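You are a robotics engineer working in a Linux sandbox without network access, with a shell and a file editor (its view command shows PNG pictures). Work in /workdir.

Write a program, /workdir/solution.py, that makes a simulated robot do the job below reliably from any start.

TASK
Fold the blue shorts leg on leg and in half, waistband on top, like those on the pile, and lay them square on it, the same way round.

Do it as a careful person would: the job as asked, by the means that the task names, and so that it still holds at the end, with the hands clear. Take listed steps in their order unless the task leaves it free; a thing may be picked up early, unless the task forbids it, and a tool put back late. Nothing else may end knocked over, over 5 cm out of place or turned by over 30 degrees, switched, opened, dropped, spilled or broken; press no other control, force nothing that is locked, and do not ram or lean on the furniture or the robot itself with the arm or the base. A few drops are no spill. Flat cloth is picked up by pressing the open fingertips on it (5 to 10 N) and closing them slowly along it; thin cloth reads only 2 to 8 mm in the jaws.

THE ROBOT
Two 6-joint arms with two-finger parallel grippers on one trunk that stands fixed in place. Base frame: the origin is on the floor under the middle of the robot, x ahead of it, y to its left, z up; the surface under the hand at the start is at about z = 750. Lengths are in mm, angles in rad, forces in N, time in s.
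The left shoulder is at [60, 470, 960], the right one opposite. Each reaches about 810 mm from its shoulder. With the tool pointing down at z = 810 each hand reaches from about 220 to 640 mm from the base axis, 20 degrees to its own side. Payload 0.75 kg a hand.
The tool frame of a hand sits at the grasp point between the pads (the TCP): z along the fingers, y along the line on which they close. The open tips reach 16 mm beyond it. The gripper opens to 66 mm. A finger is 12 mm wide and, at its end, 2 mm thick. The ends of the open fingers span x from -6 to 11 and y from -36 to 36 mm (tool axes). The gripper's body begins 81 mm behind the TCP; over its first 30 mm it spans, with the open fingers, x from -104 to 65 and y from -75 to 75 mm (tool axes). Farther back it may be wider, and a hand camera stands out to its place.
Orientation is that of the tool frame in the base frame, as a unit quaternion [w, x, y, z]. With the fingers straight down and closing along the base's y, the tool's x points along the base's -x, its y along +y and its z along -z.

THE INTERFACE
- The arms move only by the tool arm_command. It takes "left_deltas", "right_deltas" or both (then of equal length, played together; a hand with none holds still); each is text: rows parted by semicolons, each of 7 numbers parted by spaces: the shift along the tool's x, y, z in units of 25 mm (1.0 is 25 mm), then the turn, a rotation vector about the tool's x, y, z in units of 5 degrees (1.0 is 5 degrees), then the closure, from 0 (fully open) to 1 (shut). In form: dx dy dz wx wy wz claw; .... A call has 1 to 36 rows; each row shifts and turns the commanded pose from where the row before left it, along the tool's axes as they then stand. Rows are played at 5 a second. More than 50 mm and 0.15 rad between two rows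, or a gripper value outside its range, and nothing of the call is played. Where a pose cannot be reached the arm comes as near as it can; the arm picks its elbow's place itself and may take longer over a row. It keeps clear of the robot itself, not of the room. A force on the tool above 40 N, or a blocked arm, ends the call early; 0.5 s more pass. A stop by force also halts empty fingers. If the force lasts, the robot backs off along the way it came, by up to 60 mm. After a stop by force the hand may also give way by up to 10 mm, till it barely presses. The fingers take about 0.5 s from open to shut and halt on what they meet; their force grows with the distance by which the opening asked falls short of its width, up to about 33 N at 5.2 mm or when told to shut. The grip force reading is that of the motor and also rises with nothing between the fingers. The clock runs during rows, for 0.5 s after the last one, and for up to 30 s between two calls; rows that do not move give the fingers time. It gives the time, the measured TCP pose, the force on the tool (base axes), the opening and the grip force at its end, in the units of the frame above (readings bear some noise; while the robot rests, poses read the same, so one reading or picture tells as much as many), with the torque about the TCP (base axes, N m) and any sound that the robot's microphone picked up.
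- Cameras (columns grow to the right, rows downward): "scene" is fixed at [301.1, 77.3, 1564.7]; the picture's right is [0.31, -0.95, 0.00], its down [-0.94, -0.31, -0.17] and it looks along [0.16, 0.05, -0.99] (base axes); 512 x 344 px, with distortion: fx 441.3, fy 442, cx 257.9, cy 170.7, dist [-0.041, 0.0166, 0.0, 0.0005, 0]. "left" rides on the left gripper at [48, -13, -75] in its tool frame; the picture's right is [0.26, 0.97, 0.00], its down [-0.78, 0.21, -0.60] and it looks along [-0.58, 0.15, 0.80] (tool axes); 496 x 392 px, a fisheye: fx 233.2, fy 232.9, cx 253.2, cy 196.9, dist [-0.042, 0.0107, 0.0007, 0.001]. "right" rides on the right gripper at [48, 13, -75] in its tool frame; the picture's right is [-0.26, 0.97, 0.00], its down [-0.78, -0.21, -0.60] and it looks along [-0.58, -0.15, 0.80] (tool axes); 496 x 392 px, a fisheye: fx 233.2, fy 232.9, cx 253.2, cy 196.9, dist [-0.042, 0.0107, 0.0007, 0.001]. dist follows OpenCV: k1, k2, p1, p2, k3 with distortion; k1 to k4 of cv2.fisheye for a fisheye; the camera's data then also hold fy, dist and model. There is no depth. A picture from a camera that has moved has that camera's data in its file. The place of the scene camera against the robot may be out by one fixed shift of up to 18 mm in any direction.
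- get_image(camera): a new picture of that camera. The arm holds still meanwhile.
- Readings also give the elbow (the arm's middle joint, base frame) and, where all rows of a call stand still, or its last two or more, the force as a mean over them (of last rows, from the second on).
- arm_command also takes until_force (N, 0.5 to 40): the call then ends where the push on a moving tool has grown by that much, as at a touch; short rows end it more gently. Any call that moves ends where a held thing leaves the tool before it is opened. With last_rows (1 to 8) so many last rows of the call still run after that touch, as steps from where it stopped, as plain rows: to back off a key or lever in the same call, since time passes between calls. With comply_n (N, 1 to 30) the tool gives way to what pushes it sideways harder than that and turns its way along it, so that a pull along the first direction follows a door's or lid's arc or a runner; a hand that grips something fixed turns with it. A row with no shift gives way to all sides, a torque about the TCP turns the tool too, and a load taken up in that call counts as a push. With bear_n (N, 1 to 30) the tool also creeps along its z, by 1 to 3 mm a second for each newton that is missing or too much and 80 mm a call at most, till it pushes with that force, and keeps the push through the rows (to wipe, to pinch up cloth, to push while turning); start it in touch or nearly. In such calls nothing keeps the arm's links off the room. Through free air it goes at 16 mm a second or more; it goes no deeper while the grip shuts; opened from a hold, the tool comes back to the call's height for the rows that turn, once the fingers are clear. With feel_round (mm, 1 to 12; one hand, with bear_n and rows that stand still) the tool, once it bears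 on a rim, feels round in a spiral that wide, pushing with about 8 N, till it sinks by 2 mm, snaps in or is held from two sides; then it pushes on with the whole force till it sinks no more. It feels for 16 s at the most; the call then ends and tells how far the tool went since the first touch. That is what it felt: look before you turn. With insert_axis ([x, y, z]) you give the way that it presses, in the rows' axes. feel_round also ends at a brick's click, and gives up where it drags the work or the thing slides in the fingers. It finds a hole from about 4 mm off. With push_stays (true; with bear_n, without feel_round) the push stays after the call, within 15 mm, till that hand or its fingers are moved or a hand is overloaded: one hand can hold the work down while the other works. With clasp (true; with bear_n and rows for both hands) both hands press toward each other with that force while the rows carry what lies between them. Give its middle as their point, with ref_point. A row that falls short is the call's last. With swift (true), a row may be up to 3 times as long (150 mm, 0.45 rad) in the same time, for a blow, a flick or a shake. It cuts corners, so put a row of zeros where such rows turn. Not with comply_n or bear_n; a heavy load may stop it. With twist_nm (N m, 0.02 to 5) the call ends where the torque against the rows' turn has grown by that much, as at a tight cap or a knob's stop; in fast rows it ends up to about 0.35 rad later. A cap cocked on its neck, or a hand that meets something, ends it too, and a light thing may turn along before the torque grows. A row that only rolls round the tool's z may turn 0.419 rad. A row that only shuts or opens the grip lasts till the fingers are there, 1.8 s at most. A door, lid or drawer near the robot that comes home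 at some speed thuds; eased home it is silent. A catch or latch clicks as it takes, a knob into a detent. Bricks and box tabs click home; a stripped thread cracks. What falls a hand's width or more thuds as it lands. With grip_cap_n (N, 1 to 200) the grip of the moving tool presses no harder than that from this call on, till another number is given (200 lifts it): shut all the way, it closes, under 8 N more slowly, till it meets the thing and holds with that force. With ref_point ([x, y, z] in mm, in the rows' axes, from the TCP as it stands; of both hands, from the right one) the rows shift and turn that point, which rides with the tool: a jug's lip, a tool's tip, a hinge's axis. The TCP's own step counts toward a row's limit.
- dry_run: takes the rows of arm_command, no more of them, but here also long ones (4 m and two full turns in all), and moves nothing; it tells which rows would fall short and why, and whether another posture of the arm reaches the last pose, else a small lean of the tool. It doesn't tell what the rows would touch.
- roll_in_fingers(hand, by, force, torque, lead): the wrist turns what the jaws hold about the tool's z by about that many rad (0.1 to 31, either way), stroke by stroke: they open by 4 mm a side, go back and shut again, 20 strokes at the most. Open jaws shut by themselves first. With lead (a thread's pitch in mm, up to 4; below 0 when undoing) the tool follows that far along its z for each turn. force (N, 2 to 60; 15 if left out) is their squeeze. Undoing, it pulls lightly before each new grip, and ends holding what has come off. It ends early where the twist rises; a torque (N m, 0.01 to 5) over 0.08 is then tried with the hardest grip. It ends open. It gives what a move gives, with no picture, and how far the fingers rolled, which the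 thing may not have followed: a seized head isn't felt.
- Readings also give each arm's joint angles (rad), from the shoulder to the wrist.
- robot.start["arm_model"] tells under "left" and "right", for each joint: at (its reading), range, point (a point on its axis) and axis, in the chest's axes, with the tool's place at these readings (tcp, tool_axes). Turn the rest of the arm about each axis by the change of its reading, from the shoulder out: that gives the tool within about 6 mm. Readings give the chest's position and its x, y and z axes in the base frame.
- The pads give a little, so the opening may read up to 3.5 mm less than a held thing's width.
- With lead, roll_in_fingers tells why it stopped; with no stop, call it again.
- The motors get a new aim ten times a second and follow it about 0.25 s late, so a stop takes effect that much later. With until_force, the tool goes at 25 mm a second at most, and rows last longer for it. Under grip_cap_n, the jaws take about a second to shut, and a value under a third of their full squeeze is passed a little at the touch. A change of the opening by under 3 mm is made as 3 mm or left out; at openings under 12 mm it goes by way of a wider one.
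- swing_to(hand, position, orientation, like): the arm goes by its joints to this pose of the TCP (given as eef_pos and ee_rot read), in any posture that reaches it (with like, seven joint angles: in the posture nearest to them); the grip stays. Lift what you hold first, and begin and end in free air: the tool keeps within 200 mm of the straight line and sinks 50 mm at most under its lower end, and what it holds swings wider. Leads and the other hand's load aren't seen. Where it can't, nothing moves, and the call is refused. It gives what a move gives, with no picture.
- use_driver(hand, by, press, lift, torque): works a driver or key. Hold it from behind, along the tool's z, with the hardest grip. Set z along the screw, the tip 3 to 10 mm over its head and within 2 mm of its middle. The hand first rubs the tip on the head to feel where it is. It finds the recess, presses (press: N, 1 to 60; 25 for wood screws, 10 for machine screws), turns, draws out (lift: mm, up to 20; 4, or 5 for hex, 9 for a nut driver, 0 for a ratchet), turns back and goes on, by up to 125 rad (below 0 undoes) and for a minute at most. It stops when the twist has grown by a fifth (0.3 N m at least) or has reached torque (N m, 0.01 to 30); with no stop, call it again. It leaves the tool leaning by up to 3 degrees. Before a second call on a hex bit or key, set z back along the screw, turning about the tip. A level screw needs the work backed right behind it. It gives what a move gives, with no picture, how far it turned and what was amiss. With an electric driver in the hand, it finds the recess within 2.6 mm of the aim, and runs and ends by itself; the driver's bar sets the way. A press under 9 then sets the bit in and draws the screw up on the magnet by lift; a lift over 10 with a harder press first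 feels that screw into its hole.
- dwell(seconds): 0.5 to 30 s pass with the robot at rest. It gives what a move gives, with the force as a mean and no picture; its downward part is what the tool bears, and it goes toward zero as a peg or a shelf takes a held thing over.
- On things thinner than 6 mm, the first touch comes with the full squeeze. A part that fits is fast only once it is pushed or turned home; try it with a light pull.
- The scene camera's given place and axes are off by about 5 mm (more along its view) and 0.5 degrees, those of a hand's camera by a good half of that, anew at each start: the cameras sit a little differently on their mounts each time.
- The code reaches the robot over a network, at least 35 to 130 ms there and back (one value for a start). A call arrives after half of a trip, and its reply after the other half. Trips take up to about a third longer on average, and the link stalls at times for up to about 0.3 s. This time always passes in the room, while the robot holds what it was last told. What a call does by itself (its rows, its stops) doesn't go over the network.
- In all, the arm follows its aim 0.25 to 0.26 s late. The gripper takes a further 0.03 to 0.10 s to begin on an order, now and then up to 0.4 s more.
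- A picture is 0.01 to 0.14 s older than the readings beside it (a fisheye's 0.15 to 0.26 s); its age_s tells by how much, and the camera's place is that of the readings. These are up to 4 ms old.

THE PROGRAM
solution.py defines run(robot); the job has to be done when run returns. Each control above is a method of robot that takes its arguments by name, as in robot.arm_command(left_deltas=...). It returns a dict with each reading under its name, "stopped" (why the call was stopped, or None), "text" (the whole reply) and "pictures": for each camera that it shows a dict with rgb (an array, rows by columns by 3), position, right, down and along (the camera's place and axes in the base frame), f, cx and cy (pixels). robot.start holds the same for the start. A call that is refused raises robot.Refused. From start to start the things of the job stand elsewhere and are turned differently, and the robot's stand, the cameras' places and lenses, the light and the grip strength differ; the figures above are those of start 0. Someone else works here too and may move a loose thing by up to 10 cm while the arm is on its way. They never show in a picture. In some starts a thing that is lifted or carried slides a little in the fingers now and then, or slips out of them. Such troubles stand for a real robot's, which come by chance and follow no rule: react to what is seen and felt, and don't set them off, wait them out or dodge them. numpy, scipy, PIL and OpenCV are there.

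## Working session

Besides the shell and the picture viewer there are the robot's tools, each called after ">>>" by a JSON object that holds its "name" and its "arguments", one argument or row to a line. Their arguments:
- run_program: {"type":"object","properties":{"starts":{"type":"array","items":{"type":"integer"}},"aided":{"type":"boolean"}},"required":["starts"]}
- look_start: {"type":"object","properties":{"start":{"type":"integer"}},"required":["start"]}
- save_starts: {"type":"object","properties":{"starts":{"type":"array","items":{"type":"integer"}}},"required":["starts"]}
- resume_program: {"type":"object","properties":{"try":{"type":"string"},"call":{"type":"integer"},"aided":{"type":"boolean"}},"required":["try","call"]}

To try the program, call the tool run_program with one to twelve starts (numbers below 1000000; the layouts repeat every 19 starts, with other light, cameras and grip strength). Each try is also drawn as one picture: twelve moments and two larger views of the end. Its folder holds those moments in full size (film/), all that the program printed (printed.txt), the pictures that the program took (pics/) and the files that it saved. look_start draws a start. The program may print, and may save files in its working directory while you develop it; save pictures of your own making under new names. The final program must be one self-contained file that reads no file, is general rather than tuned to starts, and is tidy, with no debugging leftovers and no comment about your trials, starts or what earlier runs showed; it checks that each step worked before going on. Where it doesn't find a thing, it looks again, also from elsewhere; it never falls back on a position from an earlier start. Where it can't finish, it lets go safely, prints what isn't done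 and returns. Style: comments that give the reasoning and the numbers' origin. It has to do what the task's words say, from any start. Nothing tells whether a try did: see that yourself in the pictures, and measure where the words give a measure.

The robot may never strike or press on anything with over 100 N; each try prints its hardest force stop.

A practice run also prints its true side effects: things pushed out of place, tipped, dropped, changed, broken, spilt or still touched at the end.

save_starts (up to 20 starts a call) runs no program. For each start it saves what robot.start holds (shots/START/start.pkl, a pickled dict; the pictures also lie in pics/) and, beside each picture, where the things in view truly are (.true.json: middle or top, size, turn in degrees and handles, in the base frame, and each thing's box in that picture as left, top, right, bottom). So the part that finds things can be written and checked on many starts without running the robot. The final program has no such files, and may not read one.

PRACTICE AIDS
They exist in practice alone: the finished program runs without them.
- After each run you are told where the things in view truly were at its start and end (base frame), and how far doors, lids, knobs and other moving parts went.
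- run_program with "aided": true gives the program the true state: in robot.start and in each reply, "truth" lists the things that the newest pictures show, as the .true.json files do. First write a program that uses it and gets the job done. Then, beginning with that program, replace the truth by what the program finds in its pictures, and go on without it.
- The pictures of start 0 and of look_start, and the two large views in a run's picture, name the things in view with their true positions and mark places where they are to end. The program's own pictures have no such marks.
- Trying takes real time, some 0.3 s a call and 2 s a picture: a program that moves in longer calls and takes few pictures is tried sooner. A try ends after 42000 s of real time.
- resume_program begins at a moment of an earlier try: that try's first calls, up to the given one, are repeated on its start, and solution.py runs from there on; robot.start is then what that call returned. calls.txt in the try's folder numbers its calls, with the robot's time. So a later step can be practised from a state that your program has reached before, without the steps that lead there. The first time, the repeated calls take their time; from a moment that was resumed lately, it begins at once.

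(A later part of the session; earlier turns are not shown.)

```bash
cd /workdir; cat src/c_job.py
```

```text
# ------------------------------------------------------------ pushing the pile

PILE_TOP = 782.0                 # two pairs of 16 mm
PILE_SEEN = 776.0                # height at which its outline shows
PILE_MIDDLE = np.array([-12.0, 12.0])   # centroid of its outline
PILE_GYRATION = 125.0            # radius of gyration of that outline
# Straight stretches of its two sides that a push may go through, with the pile to their right.
PILE_SIDES = {'left': np.array([(-100.0, 157), (100, 157)]), 'right': np.array([(20.0, -148), (-100, -135)])}
# The pile stands beyond the right hand's reach. Here both hands reach all of it.
PARKED = Frame(375, 190, -10)


def pushed(pile, side, share, slant, length):
    """Where a slow push takes the pile: along an arc that bends by the force's moment about its middle.

    The force goes through the side at `share` of its length, `slant` degrees off square.
    """
    start, end = PILE_SIDES[side]
    way = bearing(end - start) - 90 + slant
    lever = np.append(start + share * (end - start) - PILE_MIDDLE, 0)
    angle = np.degrees(np.cross(lever, heading(way))[2] * length / PILE_GYRATION ** 2)
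    middle = pile.point(*PILE_MIDDLE) + length * np.sinc(angle / 360) * heading(pile.yaw + way + angle / 2)
    return Frame(*(middle - Frame(0, 0, pile.yaw + angle).point(*PILE_MIDDLE))[:2], pile.yaw + angle)


def plan_push(pile, side, goal):
    """The push that ends nearest the goal. The pads slip along the side at much over 20 degrees."""
    return least_squares(lambda push: (pushed(pile, side, *push).values() - goal.values()) * [1, 1, 2.5],
                         [0.5, 0, 100], bounds=([0, -22, 0], [1, 22, 600]), x_scale=[0.1, 5, 30]).x


# --------------------------------------------------------------------- the job

HEM_GRIP, WAIST_GRIP = 50.0, 435.0   # where, along the centre line, the shorts are lifted for the first fold
FOLD = 213.0         # the second fold, from the hems: the pairs on the pile are 276 of the 483 mm long
WIDTH = 288.0        # of the halved shorts at that fold
INSET = {'left': 20.0, 'right': 42.0}   # of the grips for that fold from the edges
LEAN = {'left': 25.0, 'right': 33.0}    # outward lean of the hands there
PLEAT = 30.0         # a pinch gathers this much cloth from either side
LAG = 15.0           # a sinking hand trails its command by this much
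SIDE = {'left': 1, 'right': -1}
LAY1 = dict(start=(680, -10, 40), end=(590, 250, 15), hem=1025, waist=968, rows=9, sweep=35)
LAY2 = dict(start=185, high=1010, tilt=0, pitch=45, rows=9, low=800, sweep=0, skew=5)


class Job:
    def __init__(self, robot):
        self.robot, self.hands, self.scene = robot, Hands(robot), SceneMount()

    # ---- looking

    def view(self, camera, picture):
        return View(picture, self.scene if camera == 'scene' else self.hands[camera])

    def look(self, camera):
        return self.view(camera, self.robot.get_image(camera=camera)['pictures'][camera])

    def look_from(self, yaw, **tips):
        """Pictures from open hands at these places."""
        self.hands.move({name: [(*self.hands[name].outstretched(tip, yaw), 0)] for name, tip in tips.items()}, hold=1)
        return [self.look(name) for name in tips]

    def survey(self):
        """Finds the flat shorts and, by their known outline, the errors of the arms and cameras."""
        views = [self.view(*item) for item in self.robot.start['pictures'].items()]
        for _ in range(3):
            shorts, _ = calibrate(views, search(views, [BLUE], FLAT, CLOTH, Frame(250, 0, 0), (150, 250, 40)))
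            for u, z in ((170, 1000), (30, 870)):
                views += self.look_from(shorts.yaw, left=shorts.point(u, 150, z), right=shorts.point(u, -150, z))
            shorts, misfits = calibrate(views, shorts)
            if max(misfits) < 0.8 and sum(view.borders[BLUE].shape[1] for view in views) > 400:
                return shorts
            # The pictures disagree, so the shorts were moved meanwhile, or they were not seen.
            for mount in (self.scene, *self.hands.arms.values()):
                mount.offsets = np.zeros_like(mount.offsets)
            views = self.look_from(0, left=[350, 200, 1050], right=[350, -200, 1050]) + [self.look('scene')]
        raise Trouble('the blue shorts were not found lying flat')

    def find_piece(self, piece, *names):
        """Pose of the halved shorts, which lie near `piece`."""
        places = {'left': piece.point(200, 60, 980), 'right': piece.point(200, -280, 980)}
        views = self.look_from(piece.yaw, **{name: places[name] for name in names}) + [self.look('scene')]
        piece = search(views, [BLUE], HALVED, CLOTH + 8, piece, (80, 80, 20))
        piece, seen = fit(views, [BLUE], HALVED, CLOTH + 8, piece)
        if len(seen) < 50:
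            raise Trouble('the shorts did not come to lie leg on leg')
        return piece

    def find_seat(self, piece):
        """Pose of the halved shorts as the part above the crotch has it; a pinch bends the legs away from it."""
        views = self.look_from(piece.yaw, left=piece.point(290, -70, 940))
        piece = search(views, [BLUE], HALVED, CLOTH + 12, piece, (40, 40, 15))
        piece, seen = fit(views, [BLUE], HALVED, CLOTH + 12, piece, lambda u, v: u > FOLD + 40)
        if (seen[:, 0] > 460).sum() < 8:
            raise Trouble('the waistband of the halved shorts was not found')
        return piece

    def find_pile(self, pile, loaded=False):
        """Pose of the pile's outline, which lies near `pile`."""
        colours, z = ([BEIGE, BLUE], PILE_TOP + 10) if loaded else ([BEIGE], PILE_SEEN)
        for _ in range(3):
            views = self.look_from(0, left=pile.point(-70, 0, 1030))
            found = search(views, colours, PILE, z, pile, (120, 200, 40))
            found, seen = fit(views, colours, PILE, z, found)
            if len(seen) > (25 if loaded else 50) and found.near(pile, 120, 90):
                return found
            pile = Frame(*np.clip(found.values(), (300, 100, -40), (600, 750, 40)))
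        raise Trouble('the pile was not found')

    # ---- touching

    def hover(self, poses, claw, height=12, exact=True):
        self.hands.move({name: [(tip + (height + 30) * UP, rotation, claw), (tip + height * UP, rotation)]
                         for name, (tip, rotation) in poses.items()})
        if exact:
            self.hands.settle({name: (tip + height * UP, rotation) for name, (tip, rotation) in poses.items()})

    def touch(self, name, force, floor=CLOTH):
        """Lowers a hovering hand till it presses with that force."""
        arm = self.hands[name]
        for _ in range(5):
            sunk = self.hands.bear(name, [arm.claw] * 6, force)
            if arm.pose()[0][2] < floor + (10 if sunk < 6 else 1):
                return

    def rise(self, names, height=70):
        self.hands.shift({name: height * UP for name in names})
        self.hands.resync(*names)

    def pinch(self, name, pose):
        """Presses the open fingertips on the cloth and shuts them along it; tells whether they hold it."""
        arm = self.hands[name]
        self.hover({name: pose}, 0)
        self.touch(name, 6, pose[0][2])
        self.hands.bear(name, [*np.linspace(0, 0.7, 7)[1:], 1, 1], 6)
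        if arm.holds() and arm.squeeze < 15:
            # The fingers halted on the soft pleat: a second bite gives the full squeeze.
            self.hands.bear(name, [1 - (arm.gap + 5) / 66, 1], 6)
        if not arm.holds():
            self.hands.shift({name: 0 * UP}, claw=0)
            self.rise([name], 50)
        return arm.holds()

    def check_grips(self):
        for name in HANDS:
            if not self.hands[name].holds():
                raise Trouble(f'the shorts slipped out of the {name} hand')

    def carry(self, stations, **options):
        """Both hands pass through stations, each a pose for either hand."""
        self.hands.move({name: [station[name] for station in stations] for name in HANDS}, **options)

    def release(self, sweep):
        """Opens just enough to free the pleats, and tips them over by leaving along `sweep`."""
        self.hands.shift({name: 0 * UP for name in HANDS}, claw=0.6)
        self.hands.shift({name: sweep + 35 * UP for name in HANDS}, step=15)
        self.rise(HANDS, 75)

    # ---- first fold

    def slide_legs(self, shorts, lengths):
        """Presses on the legs near their hems and slides them inward by these lengths."""
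        poses = {}
        for name, length in lengths.items():
            arm, side = self.hands[name], SIDE[name]
            end, rotation = shorts.point(45, side * (150 - length)), orient(shorts.yaw, 20, shorts.yaw - 90 * side)
            poses[name] = (shorts.point(45, side * 150), rotation if arm.reaches(end, rotation) else arm.outstretched(end, shorts.yaw)[1])
        self.hover(poses, 1, exact=False)
        for name in lengths:
            self.touch(name, 8)
        self.hands.shift({name: -SIDE[name] * length * shorts.v for name, length in lengths.items()}, step=15)
        self.rise(list(lengths))

    def close_legs(self, shorts):
        """Butts the legs' inner edges, so that one pinch can take both. Returns where they meet."""
        lengths = {'left': 55, 'right': 55}   # 30 mm to the middle, and what the soft arms lose
        for _ in range(4):
            self.slide_legs(shorts, lengths)
            self.hands.move({'left': [(*self.hands['left'].outstretched(shorts.point(300, 280, 850), 0), 1)],
                             'right': [(*self.hands['right'].outstretched(shorts.point(25, 0, 830), shorts.yaw), 0)]}, hold=1)
            u, v = shorts.local(self.look('right').edge(BLUE, CLOTH)[0]).T
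            inner = (np.abs(v) < 60) & (u > HEM_GRIP)
            gap, eye = v[inner & (u < 105)], v[inner & (u < 180)]
            if len(gap) < 4:
                return shorts.point(HEM_GRIP, np.mean(eye) if len(eye) else 0)
            lengths = {name: edge + 25 for name in HANDS if (edge := np.percentile(SIDE[name] * gap, 85)) > 0}
        raise Trouble('the legs could not be slid together')

    def swing_waist(self, shorts):
        """Turns the shorts about the held hems till the left hand reaches the waist. Returns their pose there."""
        left, right = self.hands['left'], self.hands['right']
        hem, wrist = right.pose()
        for yaw in range(20, 60, 2):
            if left.reaches(hem + (WAIST_GRIP - HEM_GRIP) * heading(yaw), orient(yaw, 20, yaw), 570):
                break
        spot = shorts.point(400, 165)
        self.hover({'left': left.outstretched(spot, 0)}, 1, exact=False)
        self.touch('left', 7)
        pressing = at_height(spot, left.pose()[0][2] + left.command[0][2] - left.reading[0][2])
        stations = []
        for angle in np.linspace(0, yaw - shorts.yaw, 7)[1:]:
            rotation = turn(np.radians(angle) * UP)
            stations.append({'left': left.outstretched(hem + rotation @ (pressing - hem), angle), 'right': (hem + 8 * UP, rotation @ wrist)})
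        self.carry(stations, step=35)
        self.rise(['left'])
        seat = Frame(*(hem - HEM_GRIP * heading(yaw))[:2], yaw)
        views = self.look_from(yaw, left=seat.point(360, 20, 900))
        seat, seen = fit(views, [BLUE], FLAT, CLOTH, seat, lambda u, v: u > 330)
        if len(seen) < 30:
            raise Trouble('the waistband was not found')
        return seat

    def ridge(self, waist, yaw, hem_height):
        """Poses of the hands that hold the centre line just short of taut."""
        span = WAIST_GRIP - HEM_GRIP - 4
        hem = at_height(waist - np.sqrt(span ** 2 - (hem_height - waist[2]) ** 2) * heading(yaw), hem_height)
        return {'left': self.hands['left'].outstretched(waist, yaw, 590), 'right': self.hands['right'].outstretched(hem, yaw, 555)}

    def fold_leg_on_leg(self, shorts):
        """Lifts the centre line, so that the halves hang face to face, and lays them over to the right."""
        left, right = self.hands['left'], self.hands['right']
        if not any(self.pinch('right', right.level(self.close_legs(shorts), shorts.yaw)) for _ in range(3)):
            raise Trouble('the legs could not be picked up')
        seat = self.swing_waist(shorts)
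        if not any(self.pinch('left', left.level(seat.point(WAIST_GRIP, 0), seat.yaw)) for _ in range(3)):
            raise Trouble('the waist could not be picked up')
        waist = left.pose()[0] + 60 * UP
        yaw = bearing(waist - right.pose()[0])
        self.carry([self.ridge(waist, yaw, waist[2])])
        self.hands.resync(*HANDS)
        start, end = np.array(LAY1['start'], float), np.array(LAY1['end'], float)
        here = np.array([*waist[:2], yaw])
        stations = []
        for share in np.linspace(0, 1, 6)[1:]:
            x, y, yaw = here + (start - here) * share
            stations.append(self.ridge(np.array([x, y, waist[2] + (1030 - waist[2]) * share]), yaw, waist[2] + (1060 - waist[2]) * share))
        self.carry(stations + [self.ridge(at_height(start, LAY1['waist'] - LAG), start[2], LAY1['hem'] - LAG)], hold=3)
        self.check_grips()
        self.lay_leg_on_leg(start, end)
        self.release(LAY1['sweep'] * heading(end[2] + 90))
        return Frame(*(at_height(end, 0) - WAIST_GRIP * heading(end[2] - 3) + PLEAT * heading(end[2] + 87))[:2], end[2] - 3)

    def lay_leg_on_leg(self, start, end):
        stations = []
        for share in np.linspace(0, 1, LAY1['rows'] + 1)[1:]:
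            x, y, yaw = start + (end - start) * share
            high = 1 - np.interp(share, (0, 0.15, 0.3, 0.5, 0.75, 1), (0, 0.03, 0.17, 0.4, 0.7, 1))
            stations.append(self.ridge(np.array([x, y, 768 - LAG + (LAY1['waist'] - 768) * high]), yaw, 768 - LAG + (LAY1['hem'] - 768) * high))
        self.carry(stations, step=140, swift=True)
        self.check_grips()

    # ---- the pile

    def push_pile(self, pile, side, goal, find):
        """Slides the pile with two open fingertips on the table beside it. Returns where it then lies."""
        arm = self.hands['left']
        start, end = PILE_SIDES[side]
        inward = bearing(end - start) - 90
        # At the table's left edge the hand leans over the pile to clear a rail; on the right, away from the cloth.
        lean, standoff, contact = (-20, 32, 16) if side == 'left' else (15, 32, -8)
        for _ in range(3):
            share, slant, length = plan_push(pile, side, goal)
            if length < 15 or pile.near(goal, 25, 10):
                break
            spot = start + np.clip(share, 0.2, 0.8) * (end - start)

            def pose(frame, back):
                tip, yaw = frame.point(*(spot - back * heading(inward)[:2]), TABLE), frame.yaw + inward
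                return tip, next(orient(yaw, less, yaw) for less in range(lean, -90, -3) if arm.reaches(tip, orient(yaw, less, yaw), 570))

            self.hands.move({'left': [(pose(pile, standoff)[0] + 130 * UP, pose(pile, standoff)[1], 0)]})
            self.hover({'left': pose(pile, standoff)}, 0, 45)
            self.touch('left', 3, TABLE + 3)
            if arm.pose()[0][2] < PILE_TOP - 12:
                # The fingers' front is 6 mm ahead of the tips, and they trail their command by about as much.
                way = [pose(pushed(pile, side, share, slant, part), contact) for part in np.linspace(0, length, 2 + int(length / 60))]
                sunk = (arm.pose()[0][2] + arm.command[0][2] - arm.reading[0][2] - TABLE) * UP
                self.hands.move({'left': [(tip + sunk, rotation) for tip, rotation in way]}, step=25, bear_n=3,
                                insert_axis=[float(v) for v in way[0][1].T @ -UP])
                pile = pushed(pile, side, share, slant, length)
                self.hands.resync('left')
                self.hands.shift({'left': 15 * UP - 30 * heading(pile.yaw + inward)})
            self.rise(['left'], 120)
            pile = find(pile)
        return pile

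    # ---- second fold

    def edge_pose(self, name, tip, yaw, pitch=0):
        """Pose for a grip on the fold line: closing along `yaw`, leaning outward, and pitched to reach ahead."""
        inward = yaw - 90 * SIDE[name]
        for lean in range(int(LEAN[name]), 60, 2):
            rotation = turn(np.radians(pitch) * heading(yaw - 90)) @ orient(inward, lean, inward)
            if self.hands[name].reaches(tip, rotation, 590):
                break
        return tip, rotation

    def pinch_edge(self, name, piece):
        for more in (0, 10, 20):
            v = -INSET[name] - more if name == 'left' else INSET[name] + more - WIDTH
            if self.pinch(name, self.edge_pose(name, piece.point(FOLD + (LAY2['skew'] if name == 'left' else 0), v, CLOTH + 6), piece.yaw)):
                return
        raise Trouble(f'the {name} hand could not pick up the halved shorts')

    def make_room(self, piece):
        """The right hand takes its grip for the second fold and draws the shorts clear of the parking place."""
        self.pinch_edge('right', piece)
        seam = np.array([piece.point(u, 0) for u in range(0, 480, 20)])
        by = next(by for by in range(0, 600, 10) if PARKED.local(seam - by * piece.v)[:, 1].max() < -100
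                  and PILE.distance(PARKED.local(seam - by * piece.v)).min() > 40)
        tip, rotation = self.hands['right'].pose()
        self.hands.move({'right': [(tip + 25 * UP, rotation), (tip + 20 * UP - by * piece.v, rotation)]}, step=30)
        return Frame(*piece.point(0, -by)[:2], piece.yaw)

    def fold_line(self, left, yaw, span, tilt, pitch):
        right = left - np.sqrt(span ** 2 - tilt ** 2) * heading(yaw + 90) - tilt * UP
        return {'left': self.edge_pose('left', left, yaw, pitch), 'right': self.edge_pose('right', right, yaw, pitch)}

    def fold_onto(self, piece, pile):
        """Lifts the fold line, so that legs and seat hang face to face, and lays them on the pile, legs below."""
        self.pinch_edge('left', piece)
        left, right = (self.hands[name].pose()[0] for name in HANDS)
        span, yaw = np.linalg.norm((left - right)[:2]), bearing(left - right) - 90
        self.carry([self.fold_line(left + 60 * UP, yaw, span, 0, 0)])
        self.hands.resync(*HANDS)
        self.check_grips()
        tilt, pitch, v = LAY2['tilt'], LAY2['pitch'], 150 - INSET['left']
        start = pile.point(LAY2['start'], v, LAY2['high'] + tilt / 2)
        self.carry([self.fold_line(at_height(left, 940), yaw, span, tilt / 2, 5),
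                    self.fold_line(at_height(left + (start - left) / 4, 1060), yaw + (pile.yaw - yaw) / 4, span, tilt, 15),
                    self.fold_line(at_height(start - 20 * pile.u, 1050), pile.yaw, span, tilt, pitch)])
        self.carry([self.fold_line(start - LAG * UP, pile.yaw, span, tilt, pitch)], hold=2)
        self.check_grips()
        self.lay_on_pile(pile, span, start, pile.point(-142 + PLEAT, v, LAY2['low']))
        self.release(-LAY2['sweep'] * pile.u)
        self.hands.move({'right': [([330, -250, 1000], orient(), 0)]})

    def lay_on_pile(self, pile, span, start, end):
        stations = []
        for share in np.linspace(0, 1, LAY2['rows'] + 1)[1:]:
            high = 1 - share + 0.12 * np.sin(np.pi * share)
            left = at_height(start + (end - start) * share, end[2] - LAG + (start[2] - end[2]) * high)
            stations.append(self.fold_line(left, pile.yaw, span, LAY2['tilt'] * high, 7 + (LAY2['pitch'] - 7) * (1 - share)))
        self.carry(stations, step=140, swift=True)
        self.hands.settle(self.fold_line(end, pile.yaw - 1, span, 0, 7), 3, 4)
        self.check_grips()

    # ---- all of it

    def work(self):
        shorts = self.survey()
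        piece = self.find_piece(self.fold_leg_on_leg(shorts), *HANDS)
        piece = self.make_room(piece)
        home = self.find_pile(Frame(420, shorts.origin[1] + 550, 0))
        pile = self.push_pile(home, 'left', PARKED, self.find_pile)
        self.fold_onto(self.find_seat(piece), pile)
        # The shorts now hide the pile; from here on it is followed by their outline.
        beneath = pile.seen_from(self.find_pile(pile, True))
        self.push_pile(pile, 'right', home, lambda near: self.find_pile(near, True).place(beneath))

    def let_go(self):
        self.hands.resync(*HANDS)
        self.hands.shift({name: 0 * UP for name in HANDS}, claw=0)
        self.rise(HANDS, 80)


def run(robot):
    job = Job(robot)
    try:
        job.work()
    except (Trouble, robot.Refused) as trouble:
        job.let_go()
        print('Not done:', trouble)
```

```bash
cd /workdir; cat src/b_vision.py
```

```text
# ------------------------------------------------------------------ vision

BLUE, BEIGE = 'blue', 'beige'


def sample(image, pixels):
    return map_coordinates(np.asarray(image, np.float32), [pixels[..., 1], pixels[..., 0]], order=1, mode='constant')


class View:
    """A picture, with its camera placed as the present calibration has it."""

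    def __init__(self, picture, mount):
        self.picture, self.mount = picture, mount
        self.rgb = np.asarray(picture['rgb'], np.float32)
        self.given = (np.array(picture['position'], float), np.array([picture[k] for k in ('right', 'down', 'along')], float))
        self.focal, self.centre = np.array([picture['f'], picture['fy']]), np.array([picture['cx'], picture['cy']])
        if isinstance(mount, Arm):
            self.pivot, self.sensitivity = mount.reading[0], mount.sensitivity(mount.joints)
        else:
            self.pivot, self.sensitivity = self.given[0], np.eye(6)
        red, blue = self.rgb[..., 0], self.rgb[..., 2]
        # Against the white table, blue cloth has a tint of about 0.4, the beige pile -0.13, the floor -0.4.
        tint = (blue - red) / (blue + red + 20)
        table = (np.abs(tint) < 0.08) & (self.rgb.min(2) > 100)
        cast = float(np.median(blue[table] / red[table])) if table.any() else 1.0
        # The excess of blue is zero on the table, lit or shaded, and linear across a blurred edge.
        self.excess = cv2.GaussianBlur(blue - cast * red, (0, 0), 0.7)
        self.tint = self.excess / (cv2.GaussianBlur(blue + red, (0, 0), 0.7) + 20)
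        light = self.rgb.max(2) > 90
        self.blue = (self.tint > 0.22) & (blue > 40)
        self.beige = (self.tint < -0.065) & (self.tint > -0.26) & light
        self.table = (np.abs(self.tint) < 0.05) & light
        # The black robot is neither blue nor surely something else.
        self.other = (self.tint < 0.15) & light
        self.borders = {BLUE: self.border(self.excess, self.blue, self.other),
                        BEIGE: self.border(-self.excess, self.beige, self.table)}

    def camera(self, offsets=None):
        error = self.sensitivity @ (self.mount.offsets if offsets is None else offsets)
        rotation = turn(np.radians(error[3:]))
        return self.pivot + error[:3] + rotation @ (self.given[0] - self.pivot), self.given[1] @ rotation.T

    def distort(self, rays):
        k, (x, y, z) = self.picture['dist'], np.moveaxis(rays, -1, 0)
        if self.picture['model'] == 'fisheye':
            r = np.maximum(np.hypot(x, y), 1e-9)
            angle = np.arctan2(r, z)
            t = angle * angle
            scale = angle * (1 + t * (k[0] + t * (k[1] + t * (k[2] + t * k[3])))) / r
            return np.stack([x * scale, y * scale], -1)
        x, y = x / np.maximum(z, 1e-6), y / np.maximum(z, 1e-6)
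        t = np.minimum(x * x + y * y, 1.5)
        scale = 1 + t * (k[0] + t * (k[1] + t * k[4]))
        return np.stack([x * scale + 2 * k[2] * x * y + k[3] * (t + 2 * x * x),
                         y * scale + 2 * k[3] * x * y + k[2] * (t + 2 * y * y)], -1)

    def rays(self, pixels):
        """Directions, in the camera's axes, in which these pixels look."""
        wanted = (pixels - self.centre) / self.focal
        guess = wanted
        for _ in range(8):
            r = np.maximum(np.linalg.norm(guess, axis=-1, keepdims=True), 1e-9)
            angle = r if self.picture['model'] == 'fisheye' else np.arctan(r)
            rays = np.concatenate([guess / r * np.sin(angle), np.cos(angle)], -1)
            guess = guess + wanted - self.distort(rays)
        return rays

    def pixels(self, points):
        position, axes = self.camera()
        return self.distort((points - position) @ axes.T) * self.focal + self.centre

    def ground(self, rays, z, offsets=None):
        """Where rays meet the level plane at z."""
        position, axes = self.camera(offsets)
        rays = rays @ axes
        return position + rays * ((z - position[2]) / np.minimum(rays[..., 2:], -0.05))

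    def border(self, strength, inside, outside):
        """Rays to where `inside` meets `outside`, and to their neighbours one pixel outward."""
        if inside.sum() < 200:
            return np.zeros((2, 0, 3))
        level = 0.45 * np.median(strength[inside])
        contours = cv2.findContours((strength > level).astype(np.uint8), cv2.RETR_LIST, cv2.CHAIN_APPROX_NONE)[0]
        pixels = np.vstack([c[::3, 0] for c in contours if len(c) > 40] + [np.zeros((0, 2), int)])
        slope = np.stack([sample(g, pixels) for g in np.gradient(strength)[::-1]], -1)
        steep = np.linalg.norm(slope, axis=1, keepdims=True) + 1e-6
        out = -slope / steep
        pixels = pixels + out * np.clip((sample(strength, pixels)[:, None] - level) / steep, 0, 1.5)
        own = (steep[:, 0] > level / 5) & (sample(inside, pixels - 4 * out) > 0.5) & (sample(outside, pixels + 5 * out) > 0.5)
        return self.rays(np.array([pixels[own], pixels[own] + out[own]]))

    def edge(self, colour, z, offsets=None):
        """The edge of cloth of that colour on the plane at z, with each point's uncertainty in mm."""
        points, beside = self.ground(self.borders[colour], z, offsets)
        return points, np.hypot(1.5, np.linalg.norm(points - beside, axis=1))

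    def shows(self, mask, points):
        """Which of these points lie in the mask and are not seen too flatly."""
        rays = self.camera()[0] - points
        return (sample(mask, self.pixels(points)) > 0.5) & (rays[..., 2] > 0.35 * np.linalg.norm(rays, axis=-1))

    def colours(self, points):
        """Colours seen at these points; black outside the picture."""
        pixels = self.pixels(points)
        return np.stack([sample(self.rgb[..., i], pixels) for i in range(3)], -1)


class SceneMount:
    """The fixed camera's error: a shift (mm) and a turn (degrees)."""
    offsets = np.zeros(6)


class Outline:
    """A polygon in (u, v) with its signed distance map."""

    def __init__(self, corners):
        self.corners = np.array(corners, float)
        self.low = self.corners.min(0) - 150
        mask = np.zeros(np.ceil(self.corners.max(0) + 150 - self.low).astype(int), np.uint8)
        cv2.fillPoly(mask, [np.round((self.corners - self.low)[:, ::-1] * 8).astype(np.int32)], 1, shift=3)
        self.map = np.where(mask, 1 - distance_transform_edt(mask), distance_transform_edt(1 - mask))

    def distance(self, uv):
        return map_coordinates(self.map, np.moveaxis(uv - self.low, -1, 0), order=1, mode='nearest')


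# One half of the flat shorts, measured in pictures: u from the hems to the waist, v from the
# centre seam. The points run from the crotch round the hem and the hip to the waist.
HALF = [(193, 0), (191, 6), (186, 11), (178, 15), (160, 19), (100, 25), (0, 35), (0, 319), (20, 319), (100, 312),
        (160, 306), (177, 303), (193, 291), (200, 289), (240, 285), (280, 277), (320, 264), (360, 248), (400, 228),
        (430, 213), (445, 203), (486, 201), (483, 120), (483, 0)]
FLAT = Outline(HALF + [(u, -v) for u, v in HALF[-2:0:-1]])
HALVED = Outline([(u, -v) for u, v in HALF])
# A pair on the pile, from its middle: u from the fold to the waistband, v toward the straight side.
PILE = Outline([(-136, 157), (136, 157), (133, -33), (100, -37), (64, -57), (63, -149), (0, -148), (-100, -138),
                (-128, -127), (-138, -110)])


def search(views, colours, outline, z, around, spread):
    """Coarse pose of an outline: the one, within `spread`, that agrees best with the area of these colours."""
    grid = np.stack(np.meshgrid(np.arange(100, 950, 12.0), np.arange(-650, 950, 12.0), [z]), -1).reshape(-1, 3)
    votes = np.zeros(len(grid))
    for view in views:
        cloth = np.any([getattr(view, colour) for colour in colours], axis=0)
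        votes += view.shows(cloth, grid) * 1.0 - view.shows(view.other & ~cloth, grid)
    grid, votes = grid[votes != 0], np.sign(votes[votes != 0])
    best, spread = around.values(), np.array(spread, float)
    for _ in range(4):
        tries = best + np.stack(np.meshgrid(*[np.linspace(-1, 1, 7)] * 3), -1).reshape(-1, 3) * spread
        best = max(tries, key=lambda pose: votes @ (outline.distance(Frame(*pose).local(grid)) < 0))
        spread = spread / 2.5
    return Frame(*best)


def calibrate(views, shorts):
    """Fits the flat shorts' pose and the errors of the arms and the scene camera to the outline seen.

    Returns the pose and each view's median misfit, in units of its uncertainty.
    """
    mounts = list(dict.fromkeys(view.mount for view in views))
    # Spread of the errors: degrees per joint and mm for an arm; mm and degrees for the scene camera.
    spreads = [[1, 1.5, 1.5, 2.5, 1.5, 3.5, 7, 7, 7] if isinstance(m, Arm) else [10, 10, 10, 0.5, 0.5, 0.5] for m in mounts]
    cuts = np.cumsum([3] + [len(s) for s in spreads])[:-1]

    def misfits(x):
        pose, *parts = np.split(x, cuts)
        frame, found = Frame(*pose), []
        for view in views:
            points, blur = view.edge(BLUE, CLOTH, parts[mounts.index(view.mount)])
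            found.append(FLAT.distance(frame.local(points)) / blur)
        return found

    def residuals(x, scale):
        parts = np.split(x, cuts)[1:]
        # Neighbouring edge points err alike, so about ten of them count as one measurement.
        misfit = np.concatenate(misfits(x))
        misfit = np.sign(misfit) * scale * np.sqrt(np.log1p((misfit / scale) ** 2) / 10)
        # The fingertips themselves are only some millimetres off, however the joints share the error.
        tips = [view.sensitivity[:3] @ parts[mounts.index(view.mount)] / 15 for view in views if isinstance(view.mount, Arm)]
        return np.concatenate([misfit, x[3:] / np.concatenate(spreads), *tips])

    x = np.concatenate([shorts.values()] + [m.offsets for m in mounts])
    for scale in (8.0, 3.0, 1.0):
        x = least_squares(residuals, x, args=(scale,), max_nfev=15).x
    for mount, part in zip(mounts, np.split(x, cuts)[1:]):
        mount.offsets = part
    return Frame(*x[:3]), [np.median(np.abs(m)) if len(m) else 0.0 for m in misfits(x)]


def fit(views, colours, outline, z, frame, keep=lambda u, v: True):
    """Refines an outline's pose on those edge points whose (u, v) pass `keep`.

    Returns the pose and the (u, v) of the points that agree with it.
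    """
    points, blur = (np.concatenate(part) for part in zip(*(view.edge(colour, z) for view in views for colour in colours)))
    for scale in (8.0, 3.0, 1.0):
        uv = frame.local(points)
        used = keep(*uv.T) & (np.abs(outline.distance(uv)) < 60)
        if used.sum() < 15:
            return frame, uv[:0]
        frame = Frame(*least_squares(lambda pose: outline.distance(Frame(*pose).local(points[used])) / blur[used],
                                     frame.values(), loss='cauchy', f_scale=scale).x)
    uv = frame.local(points[used])
    return frame, uv[np.abs(outline.distance(uv)) < 2 * blur[used]]
```

```bash
cd /workdir; cat work/dbg.py; cat work/v1.py; cat work/mk.sh; ls runs
```

```text
import time, pickle, traceback
np.set_printoptions(precision=1, suppress=True, linewidth=200)
LOG = open('log.txt', 'w'); NPIC = [0]
def log(*a): print(*a, file=LOG, flush=True)
def show(job, tag, names=HANDS):
    for n in names:
        a = job.hands[n]; p, R = a.pose()
        log(f"{tag} t={job.hands.time:.1f} {n[0]} tip={p.round()} off={(a.reading[0]-a.command[0]).round()} F={a.force.round()} gap={a.gap} sq={a.squeeze}")
def keep(job, tag, c, r):
    p = r['pictures'][c]; NPIC[0] += 1
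    cv2.imwrite(f'k{NPIC[0]:02d}_{tag}_{c}.png', np.asarray(p['rgb'])[..., ::-1]); v = job.view(c, p); pos, axes = v.camera()
    pickle.dump(dict({k: v for k, v in p.items() if k != 'rgb'}, position=pos, right=axes[0], down=axes[1], along=axes[2], truth=r.get('truth')), open(f'k{NPIC[0]:02d}_{tag}_{c}.pkl', 'wb'))
    for t in r.get('truth') or []:
        now = (np.array(t['own_corners']).astype(int).tolist(), 'neck', t['neck'], 'top', t['top_z']) if 'own_corners' in t else (t['centre'], t.get('yaw', 0) + 90)
        if ('shorts' in t['name']) and job.__dict__.setdefault('seen', {}).get(t['name']) != now: log('  #', tag, t['name'].replace('folded ', '')[:5], *now)
        job.__dict__.setdefault('seen', {})[t['name']] = now
    return v
def snap(job, tag, cams=('scene',)):
    for c in cams: keep(job, tag, c, job.robot.get_image(camera=c))
TAG = ['x']; LAST = ['']; TEXT = open('text.txt', 'w')
Job.look = lambda self, c: keep(self, TAG[-1], c, self.robot.get_image(camera=c))
def which(robot):
    return tuple(int(v) for v in [t for t in robot.start['truth'] if 'own_corners' in t][0]['centre'][:2])
_play = Hands.play
def play(self, paths, **o):
    s = _play(self, paths, **o)
    if s: log('!! STOPPED', round(self.time, 1), list(paths), s, LAST[0][:300] if s == 'fell short' else '')
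    return s
Hands.play = play
def fmt(r):
    if isinstance(r, Frame): return str(r.values())
    if isinstance(r, tuple): return ' '.join(fmt(x) for x in r)
    if isinstance(r, list): return str(np.round(r, 2).tolist())
    return str(r) if np.size(r) < 5 else f'n={len(r)}'
def wrap(name, tag=None, before=None, after=None):
    f = getattr(Job, name)
    def g(self, *a, **k):
        if before: before(self, *a)
        if tag: TAG.append(tag)
        try: r = f(self, *a, **k)
        finally:
            if tag: TAG.pop()
        if r is not None: log(f'= {name} t={self.hands.time:.0f}', fmt(r))
        if after: after(self, *a)
        return r
    setattr(Job, name, g)
def wrapf(name):
    f = globals()[name]
    def g(*a, **k):
        r = f(*a, **k); log('  =', name, fmt(r)); return r
    globals()[name] = g
for n in ('fit', 'calibrate', 'plan_push'): wrapf(n)
wrap('survey', 'survey'); wrap('close_legs', 'gap'); wrap('swing_waist', 'seat'); wrap('find_piece', 'piece'); wrap('find_pile', 'pile'); wrap('find_seat', 'piece')
wrap('touch', after=lambda s, n, *a: show(s, 'touch', [n])); wrap('pinch', after=lambda s, n, *a: show(s, 'pinch', [n]))
wrap('rise', before=lambda s, n, *a: show(s, 'rise', n))
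wrap('make_room', after=lambda s, *a: show(s, 'room', ['right']))
wrap('lay_leg_on_leg', before=lambda s, *a: (show(s, 'top'), snap(s, 'top', ['scene', 'left', 'right'])), after=lambda s, *a: (show(s, 'down'), snap(s, 'down')))
wrap('lay_on_pile', before=lambda s, p, span, *a: (log('span', span), show(s, 'top2'), snap(s, 'top2', ['scene', 'left', 'right'])), after=lambda s, *a: (show(s, 'down2'), snap(s, 'down2', ['scene', 'left', 'right'])))
wrap('push_pile', before=lambda s, p, side, g, *a: (log('push', side, p.values(), g.values()), snap(s, 'laid') if side == 'right' else 0))
_run = run
def run(robot):
    if 'vary' in globals(): vary(robot)
    class Spy:
        def __getattr__(s, k): return getattr(real, k)
        def arm_command(s, **k):
            r = real.arm_command(**k); LAST[0] = r.get('text', ''); print(LAST[0].split('\n')[0][:300], file=TEXT, flush=True); return r
    real, robot = robot, Spy()
    try: _run(robot)
    except Exception: log(traceback.format_exc())
_work = Job.work
def work(self):
    try: _work(self)
    except Exception as e: log('!! FAILED', repr(e)); snap(self, 'fail'); raise
    log('done', self.hands.time)
Job.work = work
def vary(robot):
    c = which(robot); k = {(484,105):0,(448,85):1,(452,56):2,(431,17):3,(436,56):4,(448,-65):5,(471,-11):6,(459,52):7,(449,-97):8,(432,2):9,(469,-14):10,(462,64):11,(498,135):12,(494,-110):13,(448,135):14}.get(c, sum(c))
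    LAY1.update([dict(sweep=35), dict(sweep=48), dict(sweep=15)][k % 3])
    LAY2.update([dict(sweep=0), dict(sweep=25)][k % 2]); INSET.update([dict(right=42), dict(right=34)][k // 2 % 2])
    log(c, k, LAY1['sweep'], LAY2['sweep'], INSET)
#!/bin/sh
cd /workdir; cat src/a_core.py src/b_vision.py src/c_job.py work/dbg.py "$@" > solution.py; python -m py_compile solution.py
002_start1
003_start8
004_start15
004_start2
004_start3
004_start7
005_start14
005_start15
005_start2
005_start7
005_start8
005_start9
006_start14
006_start2
006_start3
006_start8
007_start1
007_start14
007_start15
007_start2
007_start3
007_start7
007_start8
007_start9
008_start8
009_start1
009_start10
009_start11
009_start12
009_start14
009_start15
009_start16
009_start2
009_start3
009_start7
009_start8
009_start9
010_start2
011_start1
011_start10
011_start11
011_start12
011_start14
011_start15
011_start16
011_start2
011_start3
011_start7
011_start8
011_start9
012_start100
012_start101
012_start102
012_start103
012_start104
012_start106
012_start107
012_start108
012_start109
012_start110
012_start111
012_start117
013_start119
013_start120
013_start121
013_start122
013_start123
013_start125
013_start126
013_start127
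013_start128
013_start129
013_start134
013_start136
```

```bash
cd /workdir/work; cat onpile.py; cat f1.py; cat f2.py; python onpile.py 013 119 120 121 122 123 125 126 127 128 129 134 136
```

```text
"""onpile.py RUN starts: last views rectified in the beige pile's true frame, and the corners in that frame"""
from kt import *
import re,os
globals().update(ns)
def truth(f):
    return {t['name'].replace('folded ','')[:4]:t for t in pickle.load(open(f[:-4]+'.pkl','rb')).get('truth') or []}
def rect(f,F,z=795,res=1.25):
    U,V=np.meshgrid(np.arange(200,-200,-res),np.arange(215,-215,-res),indexing='ij')
    im=np.ascontiguousarray(view(f).colours(F.origin+U[...,None]*F.u+V[...,None]*F.v+[0,0,z]).astype('u1')[...,::-1])
    cv2.polylines(im,[np.int32([((215-v)/res,(200-u)/res) for u,v in PILE.corners])],True,(0,0,255)); return im
if __name__=='__main__':
    ims=[]; run=sys.argv[1]
    for s in sys.argv[2:]:
        fs=sorted(glob.glob(f'/workdir/runs/{run}_start{s}/k*.png')); i=[k for k,f in enumerate(fs) if 'down2' in f]
        if not i: continue
        fs=[f for f in fs[i[-1]+1:] if f.endswith('left.png') and 'beig' in truth(f)]
        if not fs: continue
        f=fs[int(os.environ.get('I',0))]; T=truth(f); F=Frame(*T['beig']['centre'][:2],T['beig']['yaw']+90); b=T['blue']
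        print(s,'hems',F.local(b['own_corners'][:2]).round().astype(int).tolist(),'waist',F.local(b['own_corners'][2:]).round().astype(int).tolist(),'neck',F.local(b['neck']).round(),'top',b['top_z'],'mid',F.local(b['centre']).round())
        im=rect(f,F); cv2.putText(im,s,(3,14),0,0.5,(0,255,255)); ims.append(im)
    sheet(ims,4)
"""f1.py RUN starts: offsets of the upper half against the lower after the first fold; close views of the piece"""
from onpile import *
ims=[]
for s in sys.argv[2:]:
    f=find(sys.argv[1],s,'piece_left:0')
    if not f: continue
    t=open(f'/workdir/runs/{sys.argv[1]}_start{s}/log.txt').read(); m=re.search(r'= find_piece t=\d+ \[(.*?)\]',t)
    if not m: continue
    F=Frame(*map(float,m.group(1).split())); b=truth(f)['blue']; c=F.local(b['own_corners']); z=np.array(b['own_corners'])[:,2]
    print(s,'lower hem',c[0].round(),'upper-lower hem',(c[1]-c[0]).round(),'waist',(c[2]-c[3]).round(),'lower waist',c[3].round(),'neck',F.local(b['neck']).round(),b['neck'][2],z,b['top_z'], re.findall(r'(?m)^down t=\S+ . tip=(\[.*?\])',t))
    U,V=np.meshgrid(np.arange(510,-30,-1.6),np.arange(40,-340,-1.6),indexing='ij')
    im=np.ascontiguousarray(view(f).colours(F.origin+U[...,None]*F.u+V[...,None]*F.v+[0,0,762]).astype('u1')[...,::-1])
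    cv2.polylines(im,[np.int32([((40-v)/1.6,(510-u)/1.6) for u,v in HALVED.corners])],True,(0,0,255)); cv2.putText(im,s,(3,14),0,0.5,(0,255,255)); ims.append(im)
sheet(ims,6)
"""f2.py RUN starts: pinch places against the truth, and the result on the pile"""
from onpile import *
run=sys.argv[1]; ims=[]
def num(s): return np.array([float(x) for x in re.findall(r'-?[\d.]+',s)])
for s in sys.argv[2:]:
    t=open(f'/workdir/runs/{run}_start{s}/log.txt').read()
    if 'down2' not in t: continue
    t2=t[t.index('= find_piece'):]
    r=num(re.findall(r'(?m)^touch \S+ r tip=(\[.*?\])',t2)[-1]); l=num(re.findall(r'(?m)^touch \S+ l tip=(\[.*?\])',t2[:t2.index('span')])[-1])
    fs=sorted(glob.glob(f'/workdir/runs/{run}_start{s}/k*.png')); a=truth([f for f in fs if 'piece' in f][0])['blue']; f2=[f for f in fs if 'piece_left' in f][-1]; b=truth(f2)['blue']
    def seat(b,p):
        w=np.mean(b['own_corners'][2:],0); n=np.array(b['neck']); F=Frame(*n[:2],bearing(n-w)-90); return F.local(p).round(), round(F.yaw)
    i=[k for k,f in enumerate(fs) if 'down2' in f]; f=[f for f in fs[i[-1]+1:] if f.endswith('left.png') and 'beig' in truth(f)][0]; T=truth(f); F=Frame(*T['beig']['centre'][:2],T['beig']['yaw']+90); e=T['blue']
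    d=[F.local(num(x)).round() for x in re.findall(r'(?m)^down2 \S+ . tip=(\[.*?\])',t)]
    w=F.local(np.mean(e['own_corners'][2:],0)); n=F.local(e['neck'])
    print(s,'right',*seat(a,r),'left',*seat(b,l),'down',*d[-2:],'-> neck',n.round(),'waist',w.round(),'turn',round(bearing(n-w)-90),'hem',F.local(e['own_corners'][0]).round(),F.local(e['own_corners'][1]).round())
    im=top(view(f2),120,760,-380,140,762,1.7); cv2.circle(im,(int((140-l[1])/1.7),int((760-l[0])/1.7)),4,(0,0,255),-1); cv2.putText(im,s,(40,40),0,0.5,(0,255,255)); ims.append(im)
sheet(ims,5)
119 hems [[43, -149], [79, -112]] waist [[138, -10], [132, -21]] neck [110. 169.] top 813.0 mid [-21.  25.]
120 hems [[36, -108], [51, -112]] waist [[125, -70], [117, -54]] neck [120. 127.] top 809.0 mid [-44.   3.]
121 hems [[46, -148], [82, -116]] waist [[135, -45], [131, -57]] neck [132. 136.] top 812.0 mid [-18.  13.]
122 hems [[64, -124], [79, -122]] waist [[154, -31], [131, -38]] neck [138. 152.] top 810.0 mid [-10.  25.]
123 hems [[22, -98], [60, -45]] waist [[75, -212], [123, -196]] neck [206. -62.] top 827.0 mid [ -8. -38.]
125 hems [[42, -136], [55, -115]] waist [[139, -37], [121, -58]] neck [132. 135.] top 812.0 mid [-25.  21.]
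126 hems [[63, -74], [65, -92]] waist [[137, -30], [121, -52]] neck [122. 141.] top 818.0 mid [-34.  23.]
127 hems [[65, -68], [60, -84]] waist [[133, -34], [118, -51]] neck [125. 141.] top 814.0 mid [-36.  26.]
128 hems [[89, -151], [96, -106]] waist [[152, -4], [159, -45]] neck [150. 149.] top 827.0 mid [12. 23.]
129 hems [[-12, -104], [-6, -147]] waist [[88, -92], [71, -117]] neck [113.  74.] top 814.0 mid [-67.  -4.]
134 hems [[37, -140], [61, -123]] waist [[140, -33], [123, -70]] neck [131. 123.] top 820.0 mid [-20.  14.]
136 hems [[32, -165], [62, -145]] waist [[136, -35], [127, -43]] neck [126. 153.] top 812.0 mid [-17.  14.]
```

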